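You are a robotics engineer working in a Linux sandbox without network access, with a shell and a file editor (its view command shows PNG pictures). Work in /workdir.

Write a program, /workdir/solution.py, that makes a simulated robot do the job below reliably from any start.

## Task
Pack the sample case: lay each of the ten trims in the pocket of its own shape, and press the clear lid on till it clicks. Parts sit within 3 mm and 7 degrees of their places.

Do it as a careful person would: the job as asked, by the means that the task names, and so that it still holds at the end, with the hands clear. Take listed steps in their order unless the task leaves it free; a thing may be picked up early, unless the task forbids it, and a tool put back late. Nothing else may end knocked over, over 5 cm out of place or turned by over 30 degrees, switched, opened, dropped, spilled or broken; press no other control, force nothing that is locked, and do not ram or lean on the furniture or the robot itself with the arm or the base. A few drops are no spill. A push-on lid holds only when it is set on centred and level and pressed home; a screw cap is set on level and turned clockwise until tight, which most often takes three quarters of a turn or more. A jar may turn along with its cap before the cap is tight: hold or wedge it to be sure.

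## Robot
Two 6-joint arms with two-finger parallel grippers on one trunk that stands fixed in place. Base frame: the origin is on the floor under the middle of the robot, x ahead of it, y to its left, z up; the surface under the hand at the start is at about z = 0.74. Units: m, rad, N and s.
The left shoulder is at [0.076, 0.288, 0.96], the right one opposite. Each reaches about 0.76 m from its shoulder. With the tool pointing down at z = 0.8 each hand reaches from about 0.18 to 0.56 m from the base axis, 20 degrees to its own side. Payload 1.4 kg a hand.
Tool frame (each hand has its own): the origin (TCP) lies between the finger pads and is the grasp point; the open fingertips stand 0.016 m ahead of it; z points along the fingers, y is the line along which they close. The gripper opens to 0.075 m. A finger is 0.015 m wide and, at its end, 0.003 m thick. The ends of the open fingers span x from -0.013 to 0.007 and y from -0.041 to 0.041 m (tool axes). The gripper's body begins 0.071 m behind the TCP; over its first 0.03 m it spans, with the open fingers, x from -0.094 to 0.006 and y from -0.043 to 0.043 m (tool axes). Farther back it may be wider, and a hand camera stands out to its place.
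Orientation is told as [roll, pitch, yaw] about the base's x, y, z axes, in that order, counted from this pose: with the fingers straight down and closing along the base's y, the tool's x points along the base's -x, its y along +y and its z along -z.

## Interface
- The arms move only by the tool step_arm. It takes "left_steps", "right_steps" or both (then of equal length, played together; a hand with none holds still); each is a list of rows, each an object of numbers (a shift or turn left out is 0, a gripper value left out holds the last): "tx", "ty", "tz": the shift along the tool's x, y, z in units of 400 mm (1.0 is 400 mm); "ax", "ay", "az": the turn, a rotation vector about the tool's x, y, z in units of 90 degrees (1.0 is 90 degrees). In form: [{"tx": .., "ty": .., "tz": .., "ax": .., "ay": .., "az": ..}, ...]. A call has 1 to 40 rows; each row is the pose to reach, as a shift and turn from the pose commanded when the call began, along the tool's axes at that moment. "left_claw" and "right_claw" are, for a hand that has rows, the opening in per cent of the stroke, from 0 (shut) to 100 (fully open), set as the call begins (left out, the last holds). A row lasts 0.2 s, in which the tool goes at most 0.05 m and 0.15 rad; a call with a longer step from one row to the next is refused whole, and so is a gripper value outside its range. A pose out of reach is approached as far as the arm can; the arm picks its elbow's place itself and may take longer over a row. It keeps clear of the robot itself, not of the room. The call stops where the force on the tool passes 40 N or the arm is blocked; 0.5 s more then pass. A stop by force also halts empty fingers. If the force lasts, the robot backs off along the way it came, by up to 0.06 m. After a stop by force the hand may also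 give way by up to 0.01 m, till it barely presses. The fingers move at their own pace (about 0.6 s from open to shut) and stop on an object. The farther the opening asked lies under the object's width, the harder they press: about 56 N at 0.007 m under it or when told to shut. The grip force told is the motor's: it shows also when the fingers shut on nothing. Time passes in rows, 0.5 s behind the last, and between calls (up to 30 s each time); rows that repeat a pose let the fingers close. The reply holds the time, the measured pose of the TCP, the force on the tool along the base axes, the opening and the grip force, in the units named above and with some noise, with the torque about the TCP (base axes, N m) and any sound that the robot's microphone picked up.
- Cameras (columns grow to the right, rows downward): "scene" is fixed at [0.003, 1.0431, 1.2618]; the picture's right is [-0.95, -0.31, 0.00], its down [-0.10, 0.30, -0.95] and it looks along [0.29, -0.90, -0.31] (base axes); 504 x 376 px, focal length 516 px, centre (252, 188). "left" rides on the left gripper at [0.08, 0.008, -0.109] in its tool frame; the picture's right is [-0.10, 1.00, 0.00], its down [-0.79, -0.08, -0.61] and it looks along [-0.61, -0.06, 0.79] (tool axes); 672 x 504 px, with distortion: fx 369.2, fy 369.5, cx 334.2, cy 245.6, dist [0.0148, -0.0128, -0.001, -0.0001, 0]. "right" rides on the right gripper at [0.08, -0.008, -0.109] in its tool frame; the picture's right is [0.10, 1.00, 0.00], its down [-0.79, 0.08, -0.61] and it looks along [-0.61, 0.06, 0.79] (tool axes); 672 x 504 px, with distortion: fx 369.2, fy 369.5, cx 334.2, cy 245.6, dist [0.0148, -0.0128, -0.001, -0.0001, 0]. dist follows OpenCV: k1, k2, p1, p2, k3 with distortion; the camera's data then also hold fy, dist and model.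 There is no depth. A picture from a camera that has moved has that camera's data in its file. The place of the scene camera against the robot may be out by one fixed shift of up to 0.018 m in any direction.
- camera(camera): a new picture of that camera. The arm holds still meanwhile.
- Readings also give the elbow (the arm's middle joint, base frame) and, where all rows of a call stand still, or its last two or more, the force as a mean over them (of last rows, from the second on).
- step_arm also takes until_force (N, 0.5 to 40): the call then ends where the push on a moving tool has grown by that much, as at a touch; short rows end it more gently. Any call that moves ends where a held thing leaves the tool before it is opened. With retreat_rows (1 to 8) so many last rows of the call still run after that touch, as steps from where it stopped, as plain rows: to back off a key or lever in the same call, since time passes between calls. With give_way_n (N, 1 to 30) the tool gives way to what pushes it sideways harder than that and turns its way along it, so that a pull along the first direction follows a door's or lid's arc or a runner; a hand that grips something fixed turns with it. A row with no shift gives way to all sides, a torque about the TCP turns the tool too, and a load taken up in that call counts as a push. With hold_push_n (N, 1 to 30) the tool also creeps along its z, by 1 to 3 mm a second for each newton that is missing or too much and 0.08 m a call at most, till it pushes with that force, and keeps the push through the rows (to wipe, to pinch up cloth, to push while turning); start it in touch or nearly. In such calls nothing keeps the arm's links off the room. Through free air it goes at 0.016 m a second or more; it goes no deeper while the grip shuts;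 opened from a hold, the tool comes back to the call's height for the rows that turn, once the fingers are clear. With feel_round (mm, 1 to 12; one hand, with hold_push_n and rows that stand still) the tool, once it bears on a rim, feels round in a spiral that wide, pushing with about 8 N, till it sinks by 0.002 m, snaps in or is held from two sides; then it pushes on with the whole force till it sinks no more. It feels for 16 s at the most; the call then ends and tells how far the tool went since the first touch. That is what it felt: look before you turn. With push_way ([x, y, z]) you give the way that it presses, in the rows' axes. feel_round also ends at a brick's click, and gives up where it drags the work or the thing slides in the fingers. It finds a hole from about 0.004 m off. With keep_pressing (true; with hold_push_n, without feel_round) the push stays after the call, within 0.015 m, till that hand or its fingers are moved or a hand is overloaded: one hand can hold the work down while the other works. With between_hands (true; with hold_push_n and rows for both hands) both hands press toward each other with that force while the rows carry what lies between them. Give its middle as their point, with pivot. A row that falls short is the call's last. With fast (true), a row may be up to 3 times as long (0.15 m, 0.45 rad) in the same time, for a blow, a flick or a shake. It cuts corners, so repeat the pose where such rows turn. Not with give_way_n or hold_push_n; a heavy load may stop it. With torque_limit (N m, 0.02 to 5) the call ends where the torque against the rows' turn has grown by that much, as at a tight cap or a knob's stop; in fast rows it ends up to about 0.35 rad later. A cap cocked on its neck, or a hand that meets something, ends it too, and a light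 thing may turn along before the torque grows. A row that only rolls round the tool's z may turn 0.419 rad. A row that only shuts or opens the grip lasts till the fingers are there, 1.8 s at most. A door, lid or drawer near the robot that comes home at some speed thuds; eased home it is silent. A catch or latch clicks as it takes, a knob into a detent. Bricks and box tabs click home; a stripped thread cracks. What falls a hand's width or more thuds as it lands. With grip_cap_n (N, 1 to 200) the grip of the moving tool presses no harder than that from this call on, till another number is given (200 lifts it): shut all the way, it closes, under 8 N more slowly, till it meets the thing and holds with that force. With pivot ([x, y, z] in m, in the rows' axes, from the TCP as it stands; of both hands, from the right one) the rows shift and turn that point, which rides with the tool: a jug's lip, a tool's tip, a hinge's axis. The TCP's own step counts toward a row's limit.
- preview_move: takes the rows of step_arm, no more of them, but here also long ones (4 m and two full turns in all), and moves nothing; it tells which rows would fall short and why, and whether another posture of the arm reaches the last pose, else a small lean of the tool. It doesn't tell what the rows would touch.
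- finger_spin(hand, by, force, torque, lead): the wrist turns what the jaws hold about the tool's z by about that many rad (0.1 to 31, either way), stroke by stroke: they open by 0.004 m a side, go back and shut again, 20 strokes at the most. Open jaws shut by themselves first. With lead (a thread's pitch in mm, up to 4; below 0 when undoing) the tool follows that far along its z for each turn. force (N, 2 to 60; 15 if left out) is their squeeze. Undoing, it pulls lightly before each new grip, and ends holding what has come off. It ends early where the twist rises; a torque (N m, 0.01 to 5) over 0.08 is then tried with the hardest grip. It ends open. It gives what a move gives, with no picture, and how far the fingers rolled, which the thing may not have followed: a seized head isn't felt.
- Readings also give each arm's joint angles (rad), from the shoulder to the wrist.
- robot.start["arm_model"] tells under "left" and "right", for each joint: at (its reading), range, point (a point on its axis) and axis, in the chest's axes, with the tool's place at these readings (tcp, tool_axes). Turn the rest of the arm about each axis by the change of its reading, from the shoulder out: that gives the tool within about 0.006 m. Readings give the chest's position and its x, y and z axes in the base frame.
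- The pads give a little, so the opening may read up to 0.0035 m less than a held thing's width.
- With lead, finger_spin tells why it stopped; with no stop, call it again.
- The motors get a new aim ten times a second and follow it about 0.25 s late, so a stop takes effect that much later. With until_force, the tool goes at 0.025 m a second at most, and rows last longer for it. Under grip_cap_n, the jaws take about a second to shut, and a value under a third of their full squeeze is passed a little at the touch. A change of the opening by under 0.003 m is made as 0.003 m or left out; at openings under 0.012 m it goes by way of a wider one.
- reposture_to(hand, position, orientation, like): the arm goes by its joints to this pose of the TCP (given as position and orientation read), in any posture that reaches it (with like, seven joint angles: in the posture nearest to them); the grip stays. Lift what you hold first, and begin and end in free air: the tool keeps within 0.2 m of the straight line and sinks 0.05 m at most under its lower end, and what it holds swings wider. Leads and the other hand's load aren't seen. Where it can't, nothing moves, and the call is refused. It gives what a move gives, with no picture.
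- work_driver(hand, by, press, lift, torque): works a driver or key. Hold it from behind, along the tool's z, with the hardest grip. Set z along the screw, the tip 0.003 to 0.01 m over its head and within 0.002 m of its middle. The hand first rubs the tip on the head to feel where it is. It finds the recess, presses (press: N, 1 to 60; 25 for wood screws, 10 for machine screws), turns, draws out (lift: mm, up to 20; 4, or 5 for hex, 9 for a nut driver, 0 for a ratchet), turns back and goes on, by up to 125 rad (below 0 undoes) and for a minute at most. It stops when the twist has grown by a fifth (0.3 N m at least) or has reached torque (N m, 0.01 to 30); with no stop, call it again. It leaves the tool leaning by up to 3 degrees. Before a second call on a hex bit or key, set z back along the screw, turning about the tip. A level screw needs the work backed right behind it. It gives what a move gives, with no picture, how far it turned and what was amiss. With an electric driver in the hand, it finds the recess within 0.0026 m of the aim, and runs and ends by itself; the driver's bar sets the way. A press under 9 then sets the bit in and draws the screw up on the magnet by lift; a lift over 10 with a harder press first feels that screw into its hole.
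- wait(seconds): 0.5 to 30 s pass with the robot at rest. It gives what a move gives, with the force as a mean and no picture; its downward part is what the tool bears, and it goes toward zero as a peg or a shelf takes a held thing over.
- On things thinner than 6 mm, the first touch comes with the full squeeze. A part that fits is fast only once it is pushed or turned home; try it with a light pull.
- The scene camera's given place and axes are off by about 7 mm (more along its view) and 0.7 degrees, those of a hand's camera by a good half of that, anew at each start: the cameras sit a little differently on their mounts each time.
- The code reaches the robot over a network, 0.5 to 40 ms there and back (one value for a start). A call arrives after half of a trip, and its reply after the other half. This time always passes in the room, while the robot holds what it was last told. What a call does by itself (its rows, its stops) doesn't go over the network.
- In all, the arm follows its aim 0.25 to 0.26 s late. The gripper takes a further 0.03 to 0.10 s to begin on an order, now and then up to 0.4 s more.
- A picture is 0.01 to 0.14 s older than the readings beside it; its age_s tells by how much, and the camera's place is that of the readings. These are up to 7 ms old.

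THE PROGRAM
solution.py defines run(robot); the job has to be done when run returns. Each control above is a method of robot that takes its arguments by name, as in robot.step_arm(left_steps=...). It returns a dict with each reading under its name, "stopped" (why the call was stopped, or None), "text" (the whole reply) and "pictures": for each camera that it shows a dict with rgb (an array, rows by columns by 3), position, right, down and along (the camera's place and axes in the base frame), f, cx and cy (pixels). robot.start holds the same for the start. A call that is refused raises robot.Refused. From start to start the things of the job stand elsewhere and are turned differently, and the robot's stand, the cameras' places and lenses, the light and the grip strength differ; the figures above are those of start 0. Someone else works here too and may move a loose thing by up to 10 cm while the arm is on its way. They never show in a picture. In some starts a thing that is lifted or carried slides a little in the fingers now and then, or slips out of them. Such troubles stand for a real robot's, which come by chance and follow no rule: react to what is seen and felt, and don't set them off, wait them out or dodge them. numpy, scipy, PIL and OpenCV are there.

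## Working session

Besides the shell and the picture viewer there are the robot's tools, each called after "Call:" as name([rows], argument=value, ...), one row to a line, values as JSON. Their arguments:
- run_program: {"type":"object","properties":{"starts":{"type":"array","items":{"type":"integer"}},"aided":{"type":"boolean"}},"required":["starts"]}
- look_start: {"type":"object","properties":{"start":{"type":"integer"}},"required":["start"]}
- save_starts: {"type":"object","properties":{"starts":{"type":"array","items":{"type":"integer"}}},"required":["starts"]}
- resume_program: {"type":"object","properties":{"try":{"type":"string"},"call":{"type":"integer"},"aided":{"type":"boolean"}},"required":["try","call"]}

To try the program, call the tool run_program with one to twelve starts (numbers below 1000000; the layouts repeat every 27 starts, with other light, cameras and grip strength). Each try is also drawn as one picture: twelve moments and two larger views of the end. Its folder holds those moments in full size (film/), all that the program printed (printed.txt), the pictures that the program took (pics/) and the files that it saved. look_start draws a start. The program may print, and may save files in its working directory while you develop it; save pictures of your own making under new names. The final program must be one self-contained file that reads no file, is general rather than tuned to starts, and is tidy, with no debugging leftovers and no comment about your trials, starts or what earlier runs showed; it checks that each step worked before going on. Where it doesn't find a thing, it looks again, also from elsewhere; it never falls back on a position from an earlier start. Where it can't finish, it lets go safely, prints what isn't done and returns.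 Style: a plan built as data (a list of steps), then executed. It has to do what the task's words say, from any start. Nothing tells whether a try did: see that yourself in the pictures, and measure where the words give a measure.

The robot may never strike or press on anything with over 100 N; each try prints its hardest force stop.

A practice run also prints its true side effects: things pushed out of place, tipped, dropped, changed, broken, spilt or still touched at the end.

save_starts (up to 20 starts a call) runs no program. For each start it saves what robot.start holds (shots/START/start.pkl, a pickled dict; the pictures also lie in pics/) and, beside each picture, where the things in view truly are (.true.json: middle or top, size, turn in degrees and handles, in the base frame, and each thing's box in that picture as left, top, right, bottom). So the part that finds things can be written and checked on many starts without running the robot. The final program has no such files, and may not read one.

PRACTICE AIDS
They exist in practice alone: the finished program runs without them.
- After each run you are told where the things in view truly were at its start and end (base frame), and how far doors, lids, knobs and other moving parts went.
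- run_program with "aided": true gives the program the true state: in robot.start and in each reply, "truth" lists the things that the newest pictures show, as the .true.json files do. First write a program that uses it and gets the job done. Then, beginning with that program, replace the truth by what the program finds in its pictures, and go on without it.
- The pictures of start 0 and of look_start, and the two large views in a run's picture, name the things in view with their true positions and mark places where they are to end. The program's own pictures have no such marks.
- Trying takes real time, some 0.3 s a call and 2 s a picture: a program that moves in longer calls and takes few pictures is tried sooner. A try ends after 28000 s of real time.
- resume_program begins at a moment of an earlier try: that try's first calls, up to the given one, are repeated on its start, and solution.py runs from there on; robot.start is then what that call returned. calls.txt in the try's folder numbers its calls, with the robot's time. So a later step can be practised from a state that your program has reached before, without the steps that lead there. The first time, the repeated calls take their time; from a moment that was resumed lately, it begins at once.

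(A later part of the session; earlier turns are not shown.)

```bash
cd /workdir && cat src/job.py
```

```text
# -------------------------------------------------------------------- the job

# Where the left hand looks from to survey the table: x, y, yaw and lean; the right hand mirrors it.
SURVEY = [(0.24, 0.40, 0.0, 0.0), (0.36, 0.38, 0.0, 0.05), (0.47, 0.36, 0.0, 0.2), (0.46, 0.28, 0.1, 0.45),
          (0.50, 0.10, 0.0, 0.45), (0.44, 0.10, 0.0, 0.15), (0.32, 0.10, 0.0, 0.0), (0.22, 0.08, 0.0, 0.0)]
# How far a thing is expected to be from where it was thought: along and about its x, y and z.
LYING, ASKEW = (0.004, 0.004, 0.001, 0.01, 0.01, 0.15), (0.004, 0.004, 0.003, 0.12, 0.12, 0.15)
HELD, CASE_NEAR = (0.002, 0.001, 0.001, 0.02, 0.03, 0.03), (0.004, 0.004, 0.0015, 0.006, 0.006, 0.02)
NO_LOAD = np.zeros((0, 3))


class Changed(Setback):
    """A thing is not where it was, through no fault of the move."""


class Stuck(Setback):
    """There is no way on for now."""


def viewpoint(target, yaw, lean, distance):
    """The tool pose from which the hand's camera sees a point well clear of the fingers."""
    R = tool_pose(0, 0, 0, yaw, lean)
    return shift(*(target - apply(R, np.array([0.08, 0, -0.109]) + distance * np.array([-0.39, 0, 0.92])))) @ R


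def nearest_turn(part, found, place):
    """Of the poses that leave a part looking the same, the one most like a given one."""
    if len(part.shape.turns) > 2:
        return found @ pose(rz(yaw_of(inv(found) @ place)))
    return min((found @ pose(rz(math.radians(turn))) for turn in part.shape.turns), key=lambda T: apart(T, place, 1.0))


def off_seat(part, found):
    """Shift and turn of a part, given in the case's frame, from its seat."""
    return untwist(inv(nearest_turn(part, part.seats[0], found)) @ found)


def is_seated(part, found):
    off = off_seat(part, found)
    return np.hypot(*off[:2]) < 0.0028 and off[2] < 0.002 and np.hypot(*off[3:5]) < 0.07 and abs(off[5]) < 0.11


def parallax(views, point):
    """The widest angle, about, between the lines of sight of some pictures to a point."""
    sights = [(view.camera[:3, 3] - point) / np.linalg.norm(view.camera[:3, 3] - point) for view in views]
    return max((np.linalg.norm(a - b) for a, b in itertools.combinations(sights, 2)), default=0.0)


def in_frame(view, frame):
    """A copy of a view with its camera's pose given in another frame."""
    view = copy.copy(view)
    view.camera = inv(frame) @ view.camera
    return view


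class Job:
    def __init__(self, robot):
        self.arms = {side: Arm(robot, side) for side in SIDE}
        self.bench = Bench()
        self.busy = set(self.arms.values())
        self.last_seen = {}
        self.failed = {part: [] for part in TRIMS + [LID]}
        self.alarms = set()
        self.case_lost = False

    # ---- moving about

    def heights(self):
        terrain = Terrain(self.bench) if self.bench.corners else None

        def heights(P):
            plinth = (PLINTH[1] - TABLE + 0.005) * (P[:, 0] < PLINTH[0] + 0.025)
            return np.maximum(terrain.heights(P)[:, 3] if terrain else 0.11, plinth)

        return heights

    def park(self, arms):
        for arm in self.busy & set(arms):
            travel(arm, PARK * (SIDE[arm.side], 1, 1, 1, 1, 1), self.heights(), rest=0)
            self.busy.discard(arm)
            arm.synced = False

    def go(self, arm, q, load=NO_LOAD, opening=None):
        self.park(self.busy - {arm})
        self.busy.add(arm)
        if not arm.synced and arm.tool[2, 3] > TABLE + 0.07:
            arm.sync()
        travel(arm, q, self.heights(), load, opening)
        if not arm.synced:
            arm.sync()

    def back_off(self):
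        """Lets go of whatever is still held and lifts the hands clear."""
        for arm in self.busy:
            if arm.holding:
                arm.play([arm.aimed_joints], arm.width + 0.009)
            rise = TABLE + 0.09 - arm.tool[2, 3]
            if rise > 0:
                arm.play([raised(arm, arm.joints, rise * s) for s in (0.25, 0.5, 0.75, 1, 1)])

    def viewpoints(self, arm, target, count, distances):
        """Postures, as unlike each other as can be, from which an arm's camera sees a point."""
        radial = math.atan2(target[1] - BASE_Y * SIDE[arm.side], target[0] - BASE_X)
        heights, options = self.heights(), []
        for turn, lean, distance in itertools.product(np.linspace(-1.7, 1.7, 7), (-0.15, 0.15, 0.45), distances):
            tool = viewpoint(target, radial + turn, lean, distance)
            q, P = can_reach(arm, tool, FULL_OPEN, 0.15), apply(tool, hand_surface(FULL_OPEN))
            if q is not None and np.all(P[:, 2] > TABLE + heights(P) + 0.015):
                options.append(q)
        chosen = [arm.joints]
        for _ in range(min(count, len(options))):
            chosen.append(max(options, key=lambda q: min(np.linalg.norm((q - c) * (2, 2, 2, 1, 1.5, 0.7)) for c in chosen)))
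        return sorted(chosen[1:], key=lambda q: q[5])

    def views_from(self, arm, postures):
        """Pictures from those of the postures that the arm gets to."""
        for q in postures:
            try:
                self.go(arm, q, opening=FULL_OPEN)
            except Setback as setback:
                dbg('NO VIEW', setback)
                self.back_off()
                continue
            yield arm.look()

    def views_of(self, target, count, distances=(0.25, 0.32)):
        """Pictures of a point, from the nearer arm first."""
        for arm in sorted(self.arms.values(), key=lambda arm: -SIDE[arm.side] * target[1]):
            yield from self.views_from(arm, self.viewpoints(arm, target, count, distances))

    def sweep(self, arm):
        """Pictures of an arm's side of the table."""
        sign = SIDE[arm.side]
        return self.views_from(arm, [inverse(arm.side, tool_pose(x, y * sign, 0.92, yaw * sign, lean))
                                     for x, y, yaw, lean in SURVEY])

    # ---- looking

    def survey(self):
        """Looks over the table with each hand, and learns the arms' errors from the pictures of the case."""
        calibration, views, showing = Calibration(self.arms), {}, {}

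        def shows_case(view, centre, half):
            fit = search_case(view, centre, half, {})
            if fit.share > 0.75 and fit.count > 450:
                calibration.add_case(view, fit.place)
                return True
            return False

        for arm in self.arms.values():
            views[arm] = list(self.sweep(arm))
            if not views[arm]:
                raise Setback("an arm does not move")
            arm.eye = fit_fingers(views[arm], arm.mount, arm.width)[0]
            showing[arm] = [view for view in views[arm] if shows_case(arm.place_view(view), (0.38, 0.04), (0.22, 0.3))]
        if not calibration.places:
            raise Setback("the case was not seen")
        for arm in reversed(self.arms.values()):
            for view in self.views_from(arm, self.viewpoints(arm, calibration.case[:3, 3], 5, (0.25, 0.32))):
                views[arm].append(view)
                if shows_case(view, calibration.case[:2, 3], (0.12, 0.12)):
                    showing[arm].append(view)
        if min(map(len, showing.values())) < 3:
            raise Setback("the case was not seen often enough")
        points = grid((0, 0, 0), (0.12, 0.06), 0.002).reshape(-1, 3)
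        points = apply(calibration.case, points[CASE.bright.depth(points) > 2])
        for arm in self.arms.values():
            arm.white = median_tint(map(arm.place_view, showing[arm][-4:]), points)
        dbg('calibrated', len(calibration.sightings), round(calibration.solve()), len(calibration.places), [np.round(a.errors * 1e3) for a in self.arms.values()])
        self.bench.case = calibration.case
        views = [arm.place_view(view) for arm in views for view in views[arm]]
        self.find(TRIMS + [LID], views)
        self.bench.carve(views)
        self.bench.corners = self.bench.blocks()
        keep('bench', relief=self.bench.relief, case=self.bench.case, loose={p.name: T for p, T in self.bench.loose.items()}, arms={s: (a.errors, a.eye, a.white) for s, a in self.arms.items()})

    def leeway(self, part, place):
        """How freely a part at a place may be fitted: on the case it need not lie flat."""
        return ASKEW if self.bench.on_case(apply(place, part.rim)) and place[2, 3] > TABLE + 0.003 else LYING

    def tops(self, view, part):
        """Where the part's top would be for each patch of its colour, on the table, the case or the lid."""
        bench, eye, tops = self.bench, view.camera[:3, 3], []
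        for spot in colour_spots(view, part, 4):
            on_case, on_lid = (toward(eye, spot[None], TABLE + level + part.height)[0] for level in (0.019, LID.TOP))
            if bench.on_case(on_case, 0.06 if part is LID else 0.005):
                tops.append((on_case, ASKEW))
            if part is not LID and LID in bench.loose and np.all(
                    np.abs(apply(inv(bench.loose[LID]), on_lid)[:2]) < LID.PLATE.max(0) / 1000):
                tops.append((on_lid, LYING))
            if not bench.on_case(spot):
                tops.append((spot, LYING))
        return tops

    def find(self, parts, views):
        """Searches pictures for parts. The surest sightings are taken first, and no two may share a place."""
        sightings = []
        for part, view in itertools.product(parts, views):
            for top, sigma in self.tops(view, part):
                fit = search_part(view, part, top, sigma)
                score = fit.score * min(1.0, fit.cover / (0.5 if part is LID else 0.85))
                if score > 0.76:
                    distance = np.linalg.norm((fit.place - view.camera)[:3, 3])
                    sightings.append((score - 0.3 * distance - 0.06 * (sigma is ASKEW), part, fit.place))
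        found = set()
        for score, part, place in sorted(sightings, key=lambda sighting: -sighting[0]):
            others = [other for thing, other in self.bench.places().items() if LID not in (thing, part) and thing is not part]
            if part not in found and all(np.linalg.norm((place - other)[:3, 3] * (1, 1, 1.5)) > 0.012 for other in others):
                found.add(part)
                self.bench.loose[part] = place
                dbg('found', part.name, score, place[:3, 3], round(math.degrees(yaw_of(place))), tilt_of(place))
        return found

    def lose(self, part, place):
        self.bench.loose.pop(part, None)
        self.bench.packed.pop(part, None)
        self.last_seen[part] = place[:3, 3]

    def locate(self, part):
        """Looks for a part where it was last, then in the case, then all over the table."""
        spots = [self.last_seen.pop(part)] if part in self.last_seen else []
        near = [itertools.islice(self.views_of(spot, 3), 3) for spot in spots + [self.bench.case[:3, 3]]]
        for view in itertools.chain(*near, *map(self.sweep, self.arms.values())):
            if self.find([part], [view]):
                self.make_sure(part)
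                if part in self.bench.places():
                    return
        self.last_seen.pop(part, None)
        raise Stuck(f"the {part.name} was not found")

    def make_sure(self, part):
        """One picture does not tell how a trim lies on the case, so it is looked at from more sides."""
        if part is not LID and part in self.bench.loose and self.leeway(part, self.bench.loose[part]) is ASKEW:
            self.examine([part])

    def locate_case(self):
        for view in itertools.chain(self.views_of(self.bench.case[:3, 3], 3), *map(self.sweep, self.arms.values())):
            with contextlib.suppress(Changed):
                return self.refit_case(view)
        raise Stuck("the case was not found")

    def refit_case(self, view, held=()):
        """The case's pose as this picture shows it; it is searched for if it is not where it was."""
        bench = self.bench
        view = masked(view, [*held, *((part, place) for part, place in bench.loose.items() if part is not LID)])
        fit = fit_case(view, bench.case, bench.packed, CASE_NEAR)
        dbg('  case', round(fit.share, 2), fit.count, np.round(untwist(inv(bench.case) @ fit.place) * 1e3, 1))
        if fit.share < 0.55 or fit.count < 90:
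            fit = search_case(view, bench.case[:2, 3], (0.13, 0.13), bench.packed)
            dbg('  case searched', round(fit.share, 2), fit.count, np.round(untwist(inv(bench.case) @ fit.place) * 1e3, 1))
            if fit.share < 0.7 or fit.count < 150:
                self.case_lost = True
                raise Changed("the case is not where it was")
        bench.case, self.case_lost = levelled(fit.place, TABLE + INSERT_TOP), False
        return fit.place

    def refit(self, view, part, place):
        """A loose part's pose as this picture shows it."""
        if part is not LID and in_view(view, part, place) < 0.3:
            raise Setback(f"the {part.name} is hidden")
        sigma = self.leeway(part, place)
        fit = fit_turned([view], part, place, sigma, span=0.006, feet=sigma is LYING)
        if fit.share < 0.8:
            other = search_part(view, part, apply(place, (0, 0, part.height)), sigma)
            fit = other if other.share > fit.share + 0.05 and other.count > fit.count else fit
        dbg('  refit', part.name, round(fit.share, 2), round(fit.score, 2), round(fit.cover, 2), np.round(untwist(inv(place) @ fit.place) * 1e3, 1))
        keep('refit', part=part.name, seen=inv(view.camera) @ fit.place, share=fit.share, side=view.posture.side, camera=view.camera, width=view.width)
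        if fit.share < 0.6 or fit.cover < 0.25:
            self.lose(part, place)
            self.find([part], [view])
            raise Changed(f"the {part.name} is not where it was")
        self.bench.loose[part] = nearest_turn(part, fit.place, place)
        return self.bench.loose[part]

    def watch(self, view, part):
        """Notices if something that lies near a part has been moved."""
        for other, place in list(self.bench.loose.items()):
            near = apart(place, self.bench.loose[part], 0.0) < 0.13 + other.radius
            if near and other is not part and (part, other) not in self.alarms:
                fit = fit_part([view], other, place, self.leeway(other, place), span=0.006)
                if fit.share < 0.6 and fit.cover > (0.2 if other is LID else 0.9):
                    self.alarms.add((part, other))
                    self.lose(other, place)
                    raise Changed(f"the {other.name} is not where it was")

    def refit_held(self, view, arm, part, held):
        """The held part's pose in the tool's frame as this picture shows it, and whether it has slid."""
        tool = view.camera @ inv(arm.eye)
        place = tool @ held
        fit = fit_part([view], part, place, HELD, turn=yaw_of(inv(held)))
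        dbg('  held', round(fit.share, 2), round(fit.score, 2), round(fit.cover, 2), np.round(untwist(inv(place) @ fit.place) * 1e3, 1))
        slid = fit.share < 0.7 or apart(nearest_turn(part, fit.place, place), place, part.radius / 2) > 0.0025
        if slid:
            fits = [fit_part([view], part, fit.place, ASKEW, span=0.006),
                    search_part(view, part, apply(place, (0, 0, part.height)), ASKEW)]
            other = max(fits, key=lambda other: other.share + 0.05 * (other is fits[0]))
            slid = other.share > fit.share + 0.05
            fit = other if slid else fit
            dbg('  held again', slid, round(other.share, 2), round(other.cover, 2), np.round(untwist(inv(place) @ other.place) * 1e3, 1))
        keep('held', part=part.name, seen=inv(view.camera) @ fit.place, share=fit.share, side=view.posture.side, camera=view.camera, width=view.width, prior=held)
        if fit.share < 0.5:
            raise Setback(f"the {part.name} is not as it should be in the hand")
        return nearest_turn(part, inv(tool) @ fit.place, held), slid

    def judge(self, part, views, guess):
        """Notes how a trim lies, from pictures and a guess that are given in the case's frame."""
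        fit = fit_turned(views, part, guess, ASKEW, feet=False)
        dbg('  seated', part.name, len(views), round(fit.share, 2), round(fit.cover, 2), np.round(off_seat(part, fit.place) * 1e3, 1), is_seated(part, fit.place))
        keep('seated', part=part.name, seen=inv(views[0].camera) @ fit.place, share=fit.share, side=views[0].posture.side, camera=self.bench.case @ views[0].camera, width=views[0].width, case=self.bench.case, off=off_seat(part, fit.place), views=len(views))
        self.lose(part, self.bench.case @ guess)
        if fit.share > 0.6 and is_seated(part, fit.place):
            self.bench.packed[part] = levelled(fit.place, -POCKET_DEPTH)
        elif fit.share > 0.6:
            self.bench.loose[part] = self.bench.case @ fit.place

    def examine(self, parts):
        """Looks at trims on the case till each has been seen from well apart, and notes how they lie."""
        bench = self.bench
        guesses = {part: inv(bench.case) @ bench.places()[part] for part in parts}
        showing = {part: [] for part in parts}
        middle = apply(bench.case, np.mean([guess[:3, 3] for guess in guesses.values()], 0))
        for view in self.views_of(middle, 4, (0.19, 0.24)):
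            with contextlib.suppress(Changed):
                view = in_frame(view, self.refit_case(view))
                for part in parts:
                    if in_view(view, part, guesses[part]) > 0.95:
                        showing[part].append(view)
            if all(parallax(showing[part], guesses[part][:3, 3]) > 0.45 for part in parts):
                break
        for part in parts:
            if showing[part]:
                self.judge(part, showing[part], guesses[part])
            elif self.case_lost:
                raise Changed("the case is not where it was")

    # ---- handling

    def approach(self, part, hold, opening):
        """Brings the hand just over a part, looking on the way; gives the landing and the part's place."""
        arm, place = hold.arm, self.bench.loose[part]
        landing = Landing(arm, place @ hold.tool)
        hover = shift(z=0.01 + (part.height - hold.grip.middle[2] if hold.grip else opening / 2 * abs(hold.tool[2, 1])))

        def look():
            view = arm.look()
            seen = self.refit(view, part, place)
            if apart(seen, place, part.radius) > 0.012:
                raise Changed(f"the {part.name} has moved")
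            self.watch(view, part)
            return seen

        tool = place @ hold.tool
        back = UP - tool[:3, 2]
        above = can_reach(arm, shift(*0.075 * back / np.linalg.norm(back)) @ tool, opening)
        self.go(arm, raised(arm, landing.joints(tool), 0.075) if above is None else above, opening=opening)
        place = look()
        for _ in range(3):
            if np.linalg.norm(landing.go(hover @ place @ hold.tool)) < 0.005:
                return landing, look()
        raise Setback(f"the hand does not get over the {part.name}")

    def drag(self, part, move):
        arm, way = move.hold.arm, (move.place - self.bench.loose[part])[:3, 3]
        landing, place = self.approach(part, move.hold, 0.04)
        arm.play([arm.aimed_joints], 0.0)
        landing.go(place @ move.hold.tool)
        self.lose(part, move.place)
        landing.pull(place @ move.hold.tool, way, 7.0 if part is LID else 3.5)
        arm.play([arm.aimed_joints] * 2, FULL_OPEN)
        self.find([part], [arm.look()])
        dbg('  dragged', (self.bench.loose[part] - place)[:3, 3] if part in self.bench.loose else None, way)

    def take(self, part, hold):
        """Grips a part and lifts it a little; gives its pose in the tool's frame."""
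        arm, grip = hold.arm, hold.grip
        landing, place = self.approach(part, hold, grip.opening)
        for slack in (1.0, 1.2, 1.5, 2.0):
            miss = landing.go(place @ hold.tool)
            if abs(miss[2]) < 0.0011 * slack and np.linalg.norm(miss) < 0.0025 * slack:
                break
        else:
            raise Setback(f"the hand does not get down to the {part.name}")
        held = inv(arm.tool) @ place
        held[1, 3] -= apply(held, grip.middle)[1]
        self.lose(part, place)
        arm.play([arm.aimed_joints], 0.0)
        dbg('  gripped', arm.width, grip.width, arm.reply[arm.side + '_grasp_force'])
        if not -(0.0065 if grip.firm else 0.012) < arm.width - grip.width < 0.005:
            arm.play([arm.aimed_joints], grip.opening)
            raise Setback(f"the {part.name} was not gripped")
        landing.leave()
        return held

    def over(self, part, arm, held, target):
        """Carries a part to above a place; gives the landing."""
        tool = target @ inv(held)
        landing = Landing(arm, tool)
        self.go(arm, raised(arm, landing.joints(tool), 0.055), apply(held, part.rim))
        return landing

    def let_go(self, arm, landing):
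        """Opens the fingers and lifts them off; gives a picture from there."""
        arm.play([arm.aimed_joints], arm.width + 0.009)
        landing.leave(0.045)
        return arm.look()

    def set_down(self, part, hold, held, place):
        """Lays the held part on the table."""
        arm = hold.arm
        landing = self.over(part, arm, held, place)
        with contextlib.suppress(Setback):
            held = self.refit_held(arm.look(), arm, part, held)[0]
        tool = place @ inv(held)
        if pose_cost(arm, shift(z=0.002) @ tool, arm.width, Terrain(self.bench)) == math.inf or arm.solve(tool) is None:
            tool = place @ hold.tool
            tool = shift(z=max(0.0, place[2, 3] - apply(tool @ held, part.rim)[:, 2].min())) @ tool
        landing.go(shift(z=0.012) @ tool)
        landing.go(shift(z=-0.001) @ tool, learn=False)
        self.lose(part, place)
        self.refit(self.let_go(arm, landing), part, levelled(tool @ held, place[2, 3]))

    def seat(self, part, arm, gripped, seat):
        """Lowers the held part into its seat, till a picture shows that it is in; gives the landing."""
        def sight():
            nonlocal gripped
            view, case = arm.look(), self.bench.case
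            held, slid = self.refit_held(view, arm, part, gripped)
            gripped, place = held if slid else gripped, view.camera @ inv(arm.eye) @ held
            target = self.refit_case(view, [(part, place)]) @ seat
            if apart(self.bench.case, case, 0.1) > 0.015:
                raise Changed("the case has moved")
            tool = target @ inv(held)
            if pose_cost(arm, shift(z=0.005) @ tool, arm.width, Terrain(self.bench)) == math.inf:
                raise Setback(f"the {part.name} cannot be seated as it is held")
            return tool, inv(target) @ place, apply(inv(held), hand_surface(arm.width))[:, 2].min()

        landing = self.over(part, arm, gripped, self.bench.case @ seat)
        tool, off, tips = sight()
        nudge = np.zeros(3)
        for attempt in range(6):
            landing.go(shift(z=0.026 if part is LID else 0.014) @ tool)
            tool, off, tips = sight()
            depth = 0.001 if part is LID else max(POCKET_DEPTH - tips, 0.0) - 0.0005
            landing.go(shift(*nudge + depth * UP) @ tool, learn=False)
            tool, off, tips = sight()
            slack = CASE.pockets.depth(apply(seat @ off, part.rim)).min() / 1000
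            dbg('  over seat', np.round(untwist(off) * 1e3, 1), 'tips', round(tips * 1e3, 1), 'slack', float(slack * 1e3))
            keep('over', part=part.name, off=off, tips=tips, slack=slack)
            if part is LID:
                if off[2, 3] < 0.005 and np.hypot(*off[:2, 3]) < 0.003:
                    return landing
            elif off[2, 3] < 0.003 and slack > -0.001 or slack > 0.0003 and (off[2, 3] < depth + 0.003 or attempt > 1):
                return landing
            aside = (self.bench.case @ seat)[:3, :2] @ off[:2, 3]
            nudge = np.clip(nudge - 0.6 * aside, -0.0025, 0.0025)
        raise Setback(f"the {part.name} does not go into its seat")

    def deliver(self, part, move, held):
        arm, bench = move.hold.arm, self.bench
        arm.clicked = False
        landing = self.seat(part, arm, held, move.seat)
        if part is LID:
            landing.press(34)
        bench.packed[part] = move.seat
        view = self.let_go(arm, landing)
        if part is LID:
            if not arm.clicked:
                self.lose(LID, bench.case)
                raise Setback("the lid did not click")
            return
        self.judge(part, [in_frame(view, self.refit_case(view))], move.seat)

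    def carry_out(self, part, move):
        """Makes one move. Where it fails, what is still held is laid on the table."""
        hold, origin = move.hold, self.bench.loose[part]
        dbg('MOVE', part.name, hold.arm.side, round(math.degrees(hold.lean)), 'drag' if hold.grip is None else (round(math.degrees(hold.grip.turn)), 'firm' if hold.grip.firm else 'loose', 'relay' if move.seat is None else 'direct'), move.cost)
        held = None
        try:
            if hold.grip is None:
                self.drag(part, move)
                return
            held = self.take(part, hold)
            if move.seat is None:
                self.set_down(part, hold, held, move.place)
            else:
                self.deliver(part, move, held)
        except Setback as setback:
            dbg('SETBACK', setback)
            if not isinstance(setback, Changed):
                self.failed[part].append(hold)
            if held is not None and hold.arm.holding:
                back = self.planner(part).put_back(hold, hold.arm.tool @ held)
                self.set_down(part, hold, held, back.place if back else origin)
            elif part not in self.bench.places():
                self.last_seen[part] = hold.arm.tool[:3, 3] * (1, 1, 0) + TABLE * UP
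            raise

    # ---- the steps

    def planner(self, part):
        return Planner(self.bench, self.arms.values(), part, self.failed[part])

    def pack(self, part):
        """Brings a part into its seat, by as many moves as that takes."""
        bench = self.bench
        for _ in range(6):
            if self.case_lost:
                self.locate_case()
            for other in [other for other in self.last_seen if other not in bench.places() and other is not part]:
                with contextlib.suppress(Stuck):
                    self.locate(other)
            self.make_sure(part)
            if part not in bench.places():
                self.locate(part)
            if part in bench.packed:
                return
            move = self.planner(part).next_move(bench.loose[part])
            if move is None:
                raise Stuck(f"the {part.name} cannot be reached")
            self.carry_out(part, move)
        if part not in bench.packed:
            raise Stuck(f"the {part.name} took too many moves")

    def make_room(self):
        """Moves the lid aside if it lies in the way to the trims that are left."""
        bench = self.bench
        left = [place for part, place in bench.loose.items() if part is not LID]
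        if left and LID in bench.loose:
            move = self.planner(LID).make_room(bench.loose[LID], left)
            if move:
                self.carry_out(LID, move)

    def inspect(self):
        """Looks at all the packed trims once more, unless the lid may lie over them."""
        bench = self.bench
        if bench.packed and not (LID in self.last_seen and LID not in bench.loose
                                 or LID in bench.loose and self.leeway(LID, bench.loose[LID]) is ASKEW):
            self.examine(list(bench.packed))

    def close(self):
        if any(trim not in self.bench.packed for trim in TRIMS):
            raise Stuck("not every trim is in its pocket")
        self.pack(LID)


# ------------------------------------------------------------------- the plan


@dataclass
class Step:
    title: str
    action: object      # does the step, or raises a Setback
    tries: int = 4


def reach_to(place):
    return math.hypot(place[0, 3] - BASE_X, abs(place[1, 3]) - BASE_Y)


def make_plan(job, first):
    """The steps that are still to do, as far as they can be told from what is known."""
    bench = job.bench
    if not bench.corners:
        return [Step("survey the table", job.survey, 2)]
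    left = [trim for trim in TRIMS if trim not in bench.packed]
    left.sort(key=lambda trim: reach_to(bench.loose[trim]) if trim in bench.loose else 0.0)
    return ([] if first else [Step("move the lid out of the way", job.make_room)]) + [
        *(Step(f"lay the {trim.name} in its pocket", functools.partial(job.pack, trim)) for trim in left),
        Step("check the pockets", job.inspect), Step("press the lid on", job.close, 2)]


def execute(job, plan):
    for step in plan:
        for _ in range(step.tries):
            try:
                step.action()
                break
            except Setback as setback:
                print(f"{step.title}: {setback}")
                dbg('FAILED', step.title, setback)
                with contextlib.suppress(Setback):
                    job.back_off()
                if isinstance(setback, Stuck):
                    break


def run(robot):
    job = Job(robot)
    for round_ in range(8):
        execute(job, make_plan(job, round_ < 2))
        if LID in job.bench.packed:
            break
    with contextlib.suppress(Setback):
        job.park(job.arms.values())
    undone = [part.name for part in TRIMS + [LID] if part not in job.bench.packed]
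    print("not done: " + ", ".join(undone) if undone else "the case is packed and closed")
```

```bash
cd /workdir && cat src/arm.py src/motion.py src/bench.py
```

```text
# ---------------------------------------------------------------------- arms

# How far friction leaves each joint behind its command, and its link behind its motor.
BAND = np.array([0.0085, 0.024, 0.020, 0.019, 0.014, 0.016])
PLAY = np.array([0.0035, 0.0017, 0.0, 0.001, 0.002, 0.0015])
STIFFNESS = np.array([80.0, 80.0, 80.0, 10.0, 10.0, 10.0])
# An arm's errors: six joint offsets, the sag of three joints per N m, and its base's shift and tilt.
ERROR_MEAN = np.r_[np.zeros(6), 0.0008, 0.0009, 0.0087, np.zeros(4), -0.013]
ERROR_SIGMA = np.r_[0.01, 0.012, 0.012, 0.06, 0.04, 0.06, 0.0004, 0.0006, 0.002, 0.02, 0.01, 0.004, 0.007, 0.007]
ROW_SHIFT, ROW_TURN, MOST_ROWS, CALL_TURN, JOINT_MARGIN = 0.035, 0.12, 40, 2.4, 0.05


class Setback(Exception):
    """Something did not go as planned; the step looks again and goes on from there."""


def loads(side, q):
    """Torque of the arm's own weight about each joint."""
    tool, points, axes = chain(side, q)
    centres = np.array([*(points[1:4] + points[2:5]) / 2, points[4], apply(tool, (-0.04, 0, -0.1))])
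    masses = np.triu(np.ones((6, 5)), -1) * (1.2, 1.0, 0.45, 0.4, 0.8)
    arms = masses @ centres - masses.sum(1, keepdims=True) * points
    return 9.81 * (arms[:, 0] * axes[:, 1] - arms[:, 1] * axes[:, 0])


def jacobian(side, q):
    tool, points, axes = chain(side, q)
    return np.c_[np.cross(axes, tool[:3, 3] - points), axes].T


@dataclass
class Posture:
    """What the motors tell of an arm."""
    side: str
    joints: np.ndarray
    lag: np.ndarray
    tool: np.ndarray


def joint_error(side, q, errors):
    J = jacobian(side, q)
    drift = J.T @ np.linalg.solve(J @ J.T + 1e-4 * np.eye(6), np.r_[errors[9:12], 0, 0, 0])
    return errors[:6] + np.r_[0, errors[6:9], 0, 0] * loads(side, q) + drift


def base_error(side, errors):
    base = shift(BASE_X, BASE_Y * SIDE[side], SHOULDER_Z)
    return base @ twist(np.r_[0, 0, 0, errors[12:], 0]) @ inv(base)


def true_tool(posture, errors):
    side, q = posture.side, posture.joints
    links = q + joint_error(side, q, errors) - PLAY * np.tanh(posture.lag / 0.005)
    return base_error(side, errors) @ forward(side, links) @ inv(forward(side, q)) @ posture.tool


def error_slopes(posture, tool):
    """How the tool's true shift and turn change with each of the arm's errors."""
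    side, q = posture.side, posture.joints
    J = jacobian(side, q)
    lever = tool[:3, 3] - (BASE_X, BASE_Y * SIDE[side], SHOULDER_Z)
    tilts = np.c_[np.cross(np.eye(3)[:2], lever), np.eye(3)[:2]].T
    return np.c_[J, (J * loads(side, q))[:, 1:4], np.eye(6)[:, :3], tilts]


class Arm:
    def __init__(self, robot, side):
        self.robot, self.side = robot, side
        self.reply = robot.start
        self.aim = read_pose(robot.start, side)
        self.aimed_joints = self.joints
        self.mount = inv(self.aim) @ camera_pose(robot.start["pictures"][side])
        self.eye = self.mount
        self.errors = ERROR_MEAN.copy()
        self.white = None
        self.lags = np.array([-BAND, BAND])     # as learned, for a joint going down and going up
        self.synced = self.clicked = False

    @property
    def joints(self):
        q = joints_from_reading(self.side, self.reply[self.side + "_joint angles"])
        miss = self.reply[self.side + "_position"] - forward(self.side, q)[:3, 3]
        J = jacobian(self.side, q)[:3]
        return q + J.T @ np.linalg.solve(J @ J.T + 0.01 * np.eye(3), miss)

    @property
    def width(self):
        return self.reply[self.side + "_width"]

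    @property
    def holding(self):
        return self.width > 0.004 and self.reply[self.side + "_grasp_force"] > 10

    @property
    def posture(self):
        q = self.joints
        return Posture(self.side, q, self.aimed_joints - q, forward(self.side, q))

    @property
    def tool(self):
        return true_tool(self.posture, self.errors)

    def tool_at(self, q):
        return base_error(self.side, self.errors) @ forward(self.side, q + joint_error(self.side, q, self.errors))

    def links(self, tool):
        """The true joint angles for a true pose, or None; a quick test of reach."""
        links = inverse(self.side, inv(base_error(self.side, self.errors)) @ tool, JOINT_MARGIN)
        return links if links is not None and links[2] + FORE_ANGLE > LEAST_BEND else None

    def solve(self, tool, margin=JOINT_MARGIN):
        """The joint readings that put the tool at a true pose, or None."""
        links = inverse(self.side, inv(base_error(self.side, self.errors)) @ tool, margin / 2)
        if links is None:
            return None
        q = links - self.errors[:6]
        for _ in range(40):
            miss = links - q - joint_error(self.side, q, self.errors)
            q = q + miss * min(1.0, 0.3 + 0.5 * abs(q[2] + FORE_ANGLE))
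            if np.abs(miss).max() < 2e-4:
                within = np.all(q > JOINT_LOW + margin) and np.all(q < JOINT_HIGH - margin)
                return q if within and q[2] + FORE_ANGLE > LEAST_BEND else None
        return None

    def play(self, path, opening=None, **options):
        """Commands the joint postures of a path, one a row, with more rows where a step is too long."""
        postures, q = [], self.aimed_joints
        for goal in path:
            reach = np.linalg.norm(jacobian(self.side, (q + goal) / 2).reshape(2, 3, 6) @ (goal - q), axis=1)
            rows = max(1, math.ceil(max(reach[0] / ROW_SHIFT, reach[1] / ROW_TURN, np.abs(goal - q).max() / 0.2)))
            postures += [q + (goal - q) * (i + 1) / rows for i in range(rows)]
            q = goal
        if opening is not None:
            options[self.side + "_claw"] = float(np.clip(100 * opening / FULL_OPEN, 0, 100))
        while postures:
            turns = [np.linalg.norm(untwist(inv(self.aim) @ forward(self.side, q))[3:]) for q in postures[:MOST_ROWS]]
            rows = next((i for i, turn in enumerate(turns) if turn > CALL_TURN), MOST_ROWS)
            self.send(postures[:rows], options)
            postures = postures[rows:]

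    def send(self, postures, options):
        units = np.repeat((0.4, math.pi / 2), 3)
        steps = [untwist(inv(self.aim) @ forward(self.side, q)) / units for q in postures]
        rows = [dict(zip(("tx", "ty", "tz", "ax", "ay", "az"), step.tolist())) for step in steps]
        if "fall short" in self.robot.preview_move(**{self.side + "_steps": rows})["text"]:
            raise Setback("the way is out of reach")
        self.reply = self.robot.step_arm(**{self.side + "_steps": rows}, **options)
        self.clicked |= any(sound in str(self.reply.get("heard")) for sound in ("snap", "click"))
        if self.reply.get("heard"): dbg('HEARD', self.reply["heard"])
        self.aimed_joints, self.aim = postures[-1], forward(self.side, postures[-1])
        if self.reply["stopped"] or "out of reach" in self.reply["text"]:
            self.aimed_joints, self.aim, self.synced = self.joints, read_pose(self.reply, self.side), False
            raise Setback(self.reply["stopped"] or "the arm fell short")

    def sync(self):
        """Rows count from the commanded pose, which is unknown at the start and after a stop; this sets it anew."""
        side, reply, joints = self.side, self.reply, self.joints
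        with contextlib.suppress(self.robot.Refused):
            self.reply = self.robot.reposture_to(hand=side, position=list(reply[side + "_position"]),
                                                 orientation=list(reply[side + "_orientation"]),
                                                 like=list(reply[side + "_joint angles"]))
            self.aimed_joints, self.aim, self.synced = joints, read_pose(reply, side), not self.reply["stopped"]
        dbg('  sync', self.synced, np.round(self.posture.lag * 1e3))

    def look(self):
        picture = self.robot.camera(camera=self.side)["pictures"][self.side]
        view = View(picture)
        view.posture, view.width = self.posture, self.width
        view.posture.tool = camera_pose(picture) @ inv(self.mount)
        return self.place_view(view)

    def place_view(self, view):
        """Gives a picture the camera's pose, colour balance and blind area as they are known by now."""
        view.camera, view.white = true_tool(view.posture, self.errors) @ self.eye, self.white
        view.clear[:] = 1
        hide_hand(view, self.eye, view.width)
        return view

# --------------------------------------------------------------------- motion

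PARK = np.array([0.8, -0.1, 0.0, -0.3, 0.0, 0.0])


def raised(arm, q, rise):
    """A posture with the hand higher: straight up where that is in reach, else turned about the shoulder."""
    straight = arm.solve(shift(z=rise) @ arm.tool_at(q)) if rise else q
    if straight is not None:
        return straight
    points = chain(arm.side, q)[1]
    turn = math.atan2(rise, np.hypot(*(points[3] - points[1])[:2]))
    return np.clip(q + turn * np.array([0, -1, 0, 1, 0, 0]), JOINT_LOW + JOINT_MARGIN, JOINT_HIGH - JOINT_MARGIN)


def travel(arm, goal, heights, load=np.zeros((0, 3)), opening=None, rest=2):
    """Goes to a posture by the joints, high enough over the heights, with a load's points in the tool's frame."""
    body = np.r_[hand_surface(max(arm.width, opening or 0)), load]
    start = arm.joints
    ends = np.array([arm.tool_at(q) for q in (start, goal)])
    steps = 2 + int(np.linalg.norm(np.diff([apply(T, body) for T in ends], axis=0), axis=2).max() / 0.025)
    line = np.linspace(start, goal, steps)
    rises = []
    for q in line:
        P = apply(arm.tool_at(q), body)
        rises.append(max(0.0, float(np.max(heights(P) + TABLE + 0.022 - P[:, 2]))))
    path = [raised(arm, q, max(rises[max(i - 1, 0):i + 2])) for i, q in enumerate(line)]
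    arm.play(path + [goal] * (1 + rest), opening)


def pressing(side, q, force):
    """How far the commands must lie beyond a posture for the fingertips to exert a force."""
    tips = forward(side, q)[:3, 2] * TIP_AHEAD
    return jacobian(side, q).T @ np.r_[force, np.cross(tips, force)] / STIFFNESS


class Landing:
    """Brings the tool straight down to a pose. Friction leaves every joint behind its command, so each
    one is first set sliding the same way every time, and the lag that is left is learned and made up for."""
    MIDDLE, TOP, RUN_UP = 0.014, 0.03, 0.028

    def __init__(self, arm, goal):
        self.arm = arm
        self.way = np.where(self.joints(goal) >= self.joints(goal, 0.02), 1.0, -1.0)
        self.index = ((self.way > 0).astype(int), np.arange(6))
        self.lag, self.samples = arm.lags[self.index], 0.2

    def joints(self, tool, rise=0.0):
        q = self.arm.solve(shift(z=rise) @ tool, 0.03)
        if q is None:
            raise Setback("a pose is out of reach")
        return q

    def leave(self, rise=TOP):
        here = self.arm.tool
        self.arm.play([self.joints(here, rise * part) - self.lag * (np.abs(self.joints(here, rise) - self.arm.joints) > 0.015)
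                       for part in (0.25, 0.5, 1.0, 1.0)])

    def go(self, goal, learn=True):
        end, middle, top = (self.joints(goal, rise) + PLAY * self.way for rise in (0, self.MIDDLE, self.TOP))
        top = middle - self.way * np.maximum(np.abs(middle - top), self.RUN_UP)
        rows = [middle - self.lag * (np.abs(end - middle) > 0.01), top - self.lag, top - self.lag]
        rows += [q + self.lag for q in (*np.linspace(top, middle, 6), *np.linspace(middle, end, 6)[1:], end, end, end)]
        self.arm.play([np.clip(q, JOINT_LOW + 0.005, JOINT_HIGH - 0.005) for q in rows])
        if learn:
            self.samples += 1
            lag = self.way * np.clip(self.way * self.arm.posture.lag, -0.3 * BAND, 1.7 * BAND)
            self.lag = self.lag + (lag - self.lag) / min(self.samples, 2)
            self.arm.lags[self.index] += 0.3 * (self.lag - self.arm.lags[self.index])
        miss = self.arm.tool[:3, 3] - goal[:3, 3]
        keep('landing', side=self.arm.side, goal=goal, end=end, top=top, way=self.way, lag=self.arm.posture.lag, q=self.arm.joints, miss=miss, learn=learn)
        dbg('  landed', np.round(miss * 1e3, 1), 'dq', np.round((self.arm.joints - end) * 1e3), 'lag', np.round(self.arm.posture.lag * 1e3))
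        return miss

    def pull(self, start, way, force):
        """Presses down with the fingertips and draws them along a level way."""
        side, length = self.arm.side, np.linalg.norm(way)
        path = np.array([self.joints(shift(*way * s) @ start) for s in np.linspace(0, 1, 2 + int(length / 0.006))])
        lag = BAND * np.clip((path[-1] - path[0]) / 0.05, -1, 1)
        rows = [path[0] + pressing(side, path[0], -UP * force * s) for s in (0.4, 0.7, 1, 1, 1)]
        rows += [q + lag + pressing(side, q, force * (0.4 * way / length - UP)) for q in path]
        rows += [path[-1] + pressing(side, path[-1], -UP * force * s) for s in (0.7, 0.35, 0)]
        self.arm.play(rows + [raised(self.arm, path[-1], rise) for rise in (0.02, 0.04, 0.06, 0.08, 0.08)])

    def press(self, most):
        """Pushes straight down, harder by steps, till a click is heard or the force is too much; then eases off."""
        arm, start, depth = self.arm, self.arm.tool, 0.0
        while depth < 0.15 and not arm.clicked and arm.reply[arm.side + "_contact_force"][2] < most:
            depth += 0.012 if arm.reply[arm.side + "_contact_force"][2] < most - 12 else 0.006
            arm.play([self.joints(start, -depth) + self.lag] * 2)
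            dbg('  press', depth, arm.reply[arm.side + "_contact_force"], arm.clicked)
        arm.play([self.joints(start, -depth * s) for s in (0.8, 0.6, 0.4, 0.2, 0, 0)])

# ------------------------------------------------------------------ the bench


def disc(radius):
    return cv2.getStructuringElement(cv2.MORPH_ELLIPSE, (2 * radius + 1,) * 2)


class Bench:
    """Where the case and the parts are, and how high everything else stands on the table."""
    CELL = 0.002
    POINTS = grid((0.45, 0, TABLE), (0.5, 0.7), CELL)
    LEVELS = (0.0, 0.006, 0.01, 0.015, 0.02, 0.027, 0.035, 0.045, 0.06, 0.08, 0.1, 0.13, 0.16, 0.2, 0.3)
    TAPE = np.array([0.05, 0.0, -0.2])
    # Wood varies most in brightness, less in how deep its colour is, and least in hue.
    GRAIN = np.array([(1, 0, 0), (0, 0.55, 0.83), (0, -0.83, 0.55)]) / (0.8, 0.2, 0.05)

    def __init__(self):
        self.case = None
        self.loose = {}         # part: its place
        self.packed = {}        # part: its place in the case's frame
        self.corners = []       # points known to be on the table
        self.relief = np.where(self.POINTS[..., 0] < 0.24, 0.06, 0.3).astype(np.float32)

    @classmethod
    def cells(cls, P):
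        return (P[..., :2] - cls.POINTS[0, 0, :2]) / cls.CELL

    def places(self):
        return {**self.loose, **{part: self.case @ seat for part, seat in self.packed.items()}}

    def blocks(self, without=()):
        """The corners of each known block in the base frame, but for the gripped blocks of some parts."""
        things = [(CASE.blocks, self.case)]
        things += [(part.blocks[:-1] if part in without else part.blocks, place) for part, place in self.places().items()]
        return [apply(place, block_corners(block)) for blocks, place in things for block in blocks]

    def covered(self, eye):
        """The cells that known things hide from a point of view."""
        mask = np.zeros(self.relief.shape, np.uint8)
        for corners in self.blocks():
            shadow = cv2.convexHull(np.round(self.cells(toward(eye, corners, TABLE))).astype(np.int32))
            cv2.fillConvexPoly(mask, shadow, 1)
        return cv2.dilate(mask, disc(3))

    def free_cells(self, view, wood):
        """The cells to which a picture shows a free way: bare table, tape, and known things."""
        tint, shown = rectified(view, self.POINTS, view.tint)
        away, to_tape = cv2.blur(tint, (3, 3)) - view.white - wood, self.TAPE - wood
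        mix = np.clip(away @ to_tape / (to_tape @ to_tape), 0, 1)[..., None]
        pale = (np.linalg.norm((away - mix * to_tape) * (0.2, 1, 1), axis=2) < 0.11) & (mix[..., 0] > 0.3)
        unlike, known = away @ self.GRAIN, self.covered(view.camera[:3, 3])
        bare = (np.linalg.norm(unlike, axis=2) < 1).astype(np.uint8)
        tape = pale & cv2.morphologyEx(bare | known, cv2.MORPH_CLOSE, disc(9))
        free = cv2.morphologyEx(bare | known | tape, cv2.MORPH_CLOSE, disc(1))
        # Through a clear thing the wood only looks a little greyer.
        veiled = (unlike[..., 1] < -0.45) & (cv2.dilate(known | tape, disc(1)) == 0)
        things = (1 - free) * shown
        for _ in range(12):
            things |= cv2.dilate(things, disc(1)) & veiled
        free = cv2.erode((1 - things) * shown, disc(1))
        regions = cv2.connectedComponents(free)[1]
        return free & np.isin(regions, regions[known > 0])

    def carve(self, views):
        """Lowers the relief to what no free ray passes through; things may widen toward their tops."""
        middle = np.all(np.abs(self.POINTS[..., :2] - self.case[:2, 3] - (0.12, 0)) < 0.22, 2)
        wood = median_tint(views, self.POINTS[middle & (self.covered(10 * UP) == 0)][::9], white=True)
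        solid = np.ones((len(self.LEVELS), *self.relief.shape), np.uint8)
        for view in views:
            eye, free = view.camera[:3, 3], self.free_cells(view, wood)
            for layer, level in zip(solid, self.LEVELS):
                scale = 1 - level / (eye[2] - TABLE)
                if scale > 0.1:
                    shrink = np.c_[np.eye(2) * scale, self.cells(eye) * (1 - scale)]
                    layer &= 1 - cv2.warpAffine(free, shrink, free.shape[::-1], flags=cv2.INTER_NEAREST)
        standing, tops = solid[0], np.zeros_like(self.relief)
        for layer, (low, high) in zip(solid, itertools.pairwise(self.LEVELS)):
            standing = standing & layer
            tops[standing > 0] = high
            standing = cv2.dilate(standing, disc(round(0.4 * (high - low) / self.CELL) * (high < 0.09)))
        self.relief = np.minimum(self.relief, tops)

    def on_case(self, P, margin=0.0):
        return bool(np.all(np.abs(apply(inv(self.case), P)[..., :2]) < CASE_BASE.max(0) / 1000 + margin, -1).any())

    def on_table(self, P):
        hull = cv2.convexHull(np.vstack(self.corners)[:, :2].astype(np.float32))
        return cv2.pointPolygonTest(hull, (float(P[0]), float(P[1])), True) > 0.01


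class Terrain:
    """Heights for planning, with a narrow and a wide margin round everything."""

    def __init__(self, bench, without=()):
        known = np.zeros_like(bench.relief)
        for corners in sorted(bench.blocks(without), key=lambda corners: corners[:, 2].max()):
            outline = cv2.convexHull(np.round(bench.cells(corners) * 16).astype(np.int32))
            cv2.fillConvexPoly(known, outline, float(corners[:, 2].max() - TABLE), shift=4)
        every = np.maximum(known, bench.relief)
        self.layers = np.dstack([cv2.dilate(known, disc(1)), cv2.dilate(bench.relief, disc(1)),
                                 cv2.dilate(every, disc(4)), cv2.dilate(every, disc(10))])

    def heights(self, P):
        """Over the table at these points: known things, unknown things, and all with 8 and 20 mm of margin."""
        u, v = np.clip(np.round(Bench.cells(P)).astype(int), 0, np.array(self.layers.shape[1::-1]) - 1).T
        return self.layers[v, u]

    def depths(self, P):
        """How deep the points reach into each of the four layers."""
        return (self.heights(P) + TABLE - P[:, 2:]).max(0)
```

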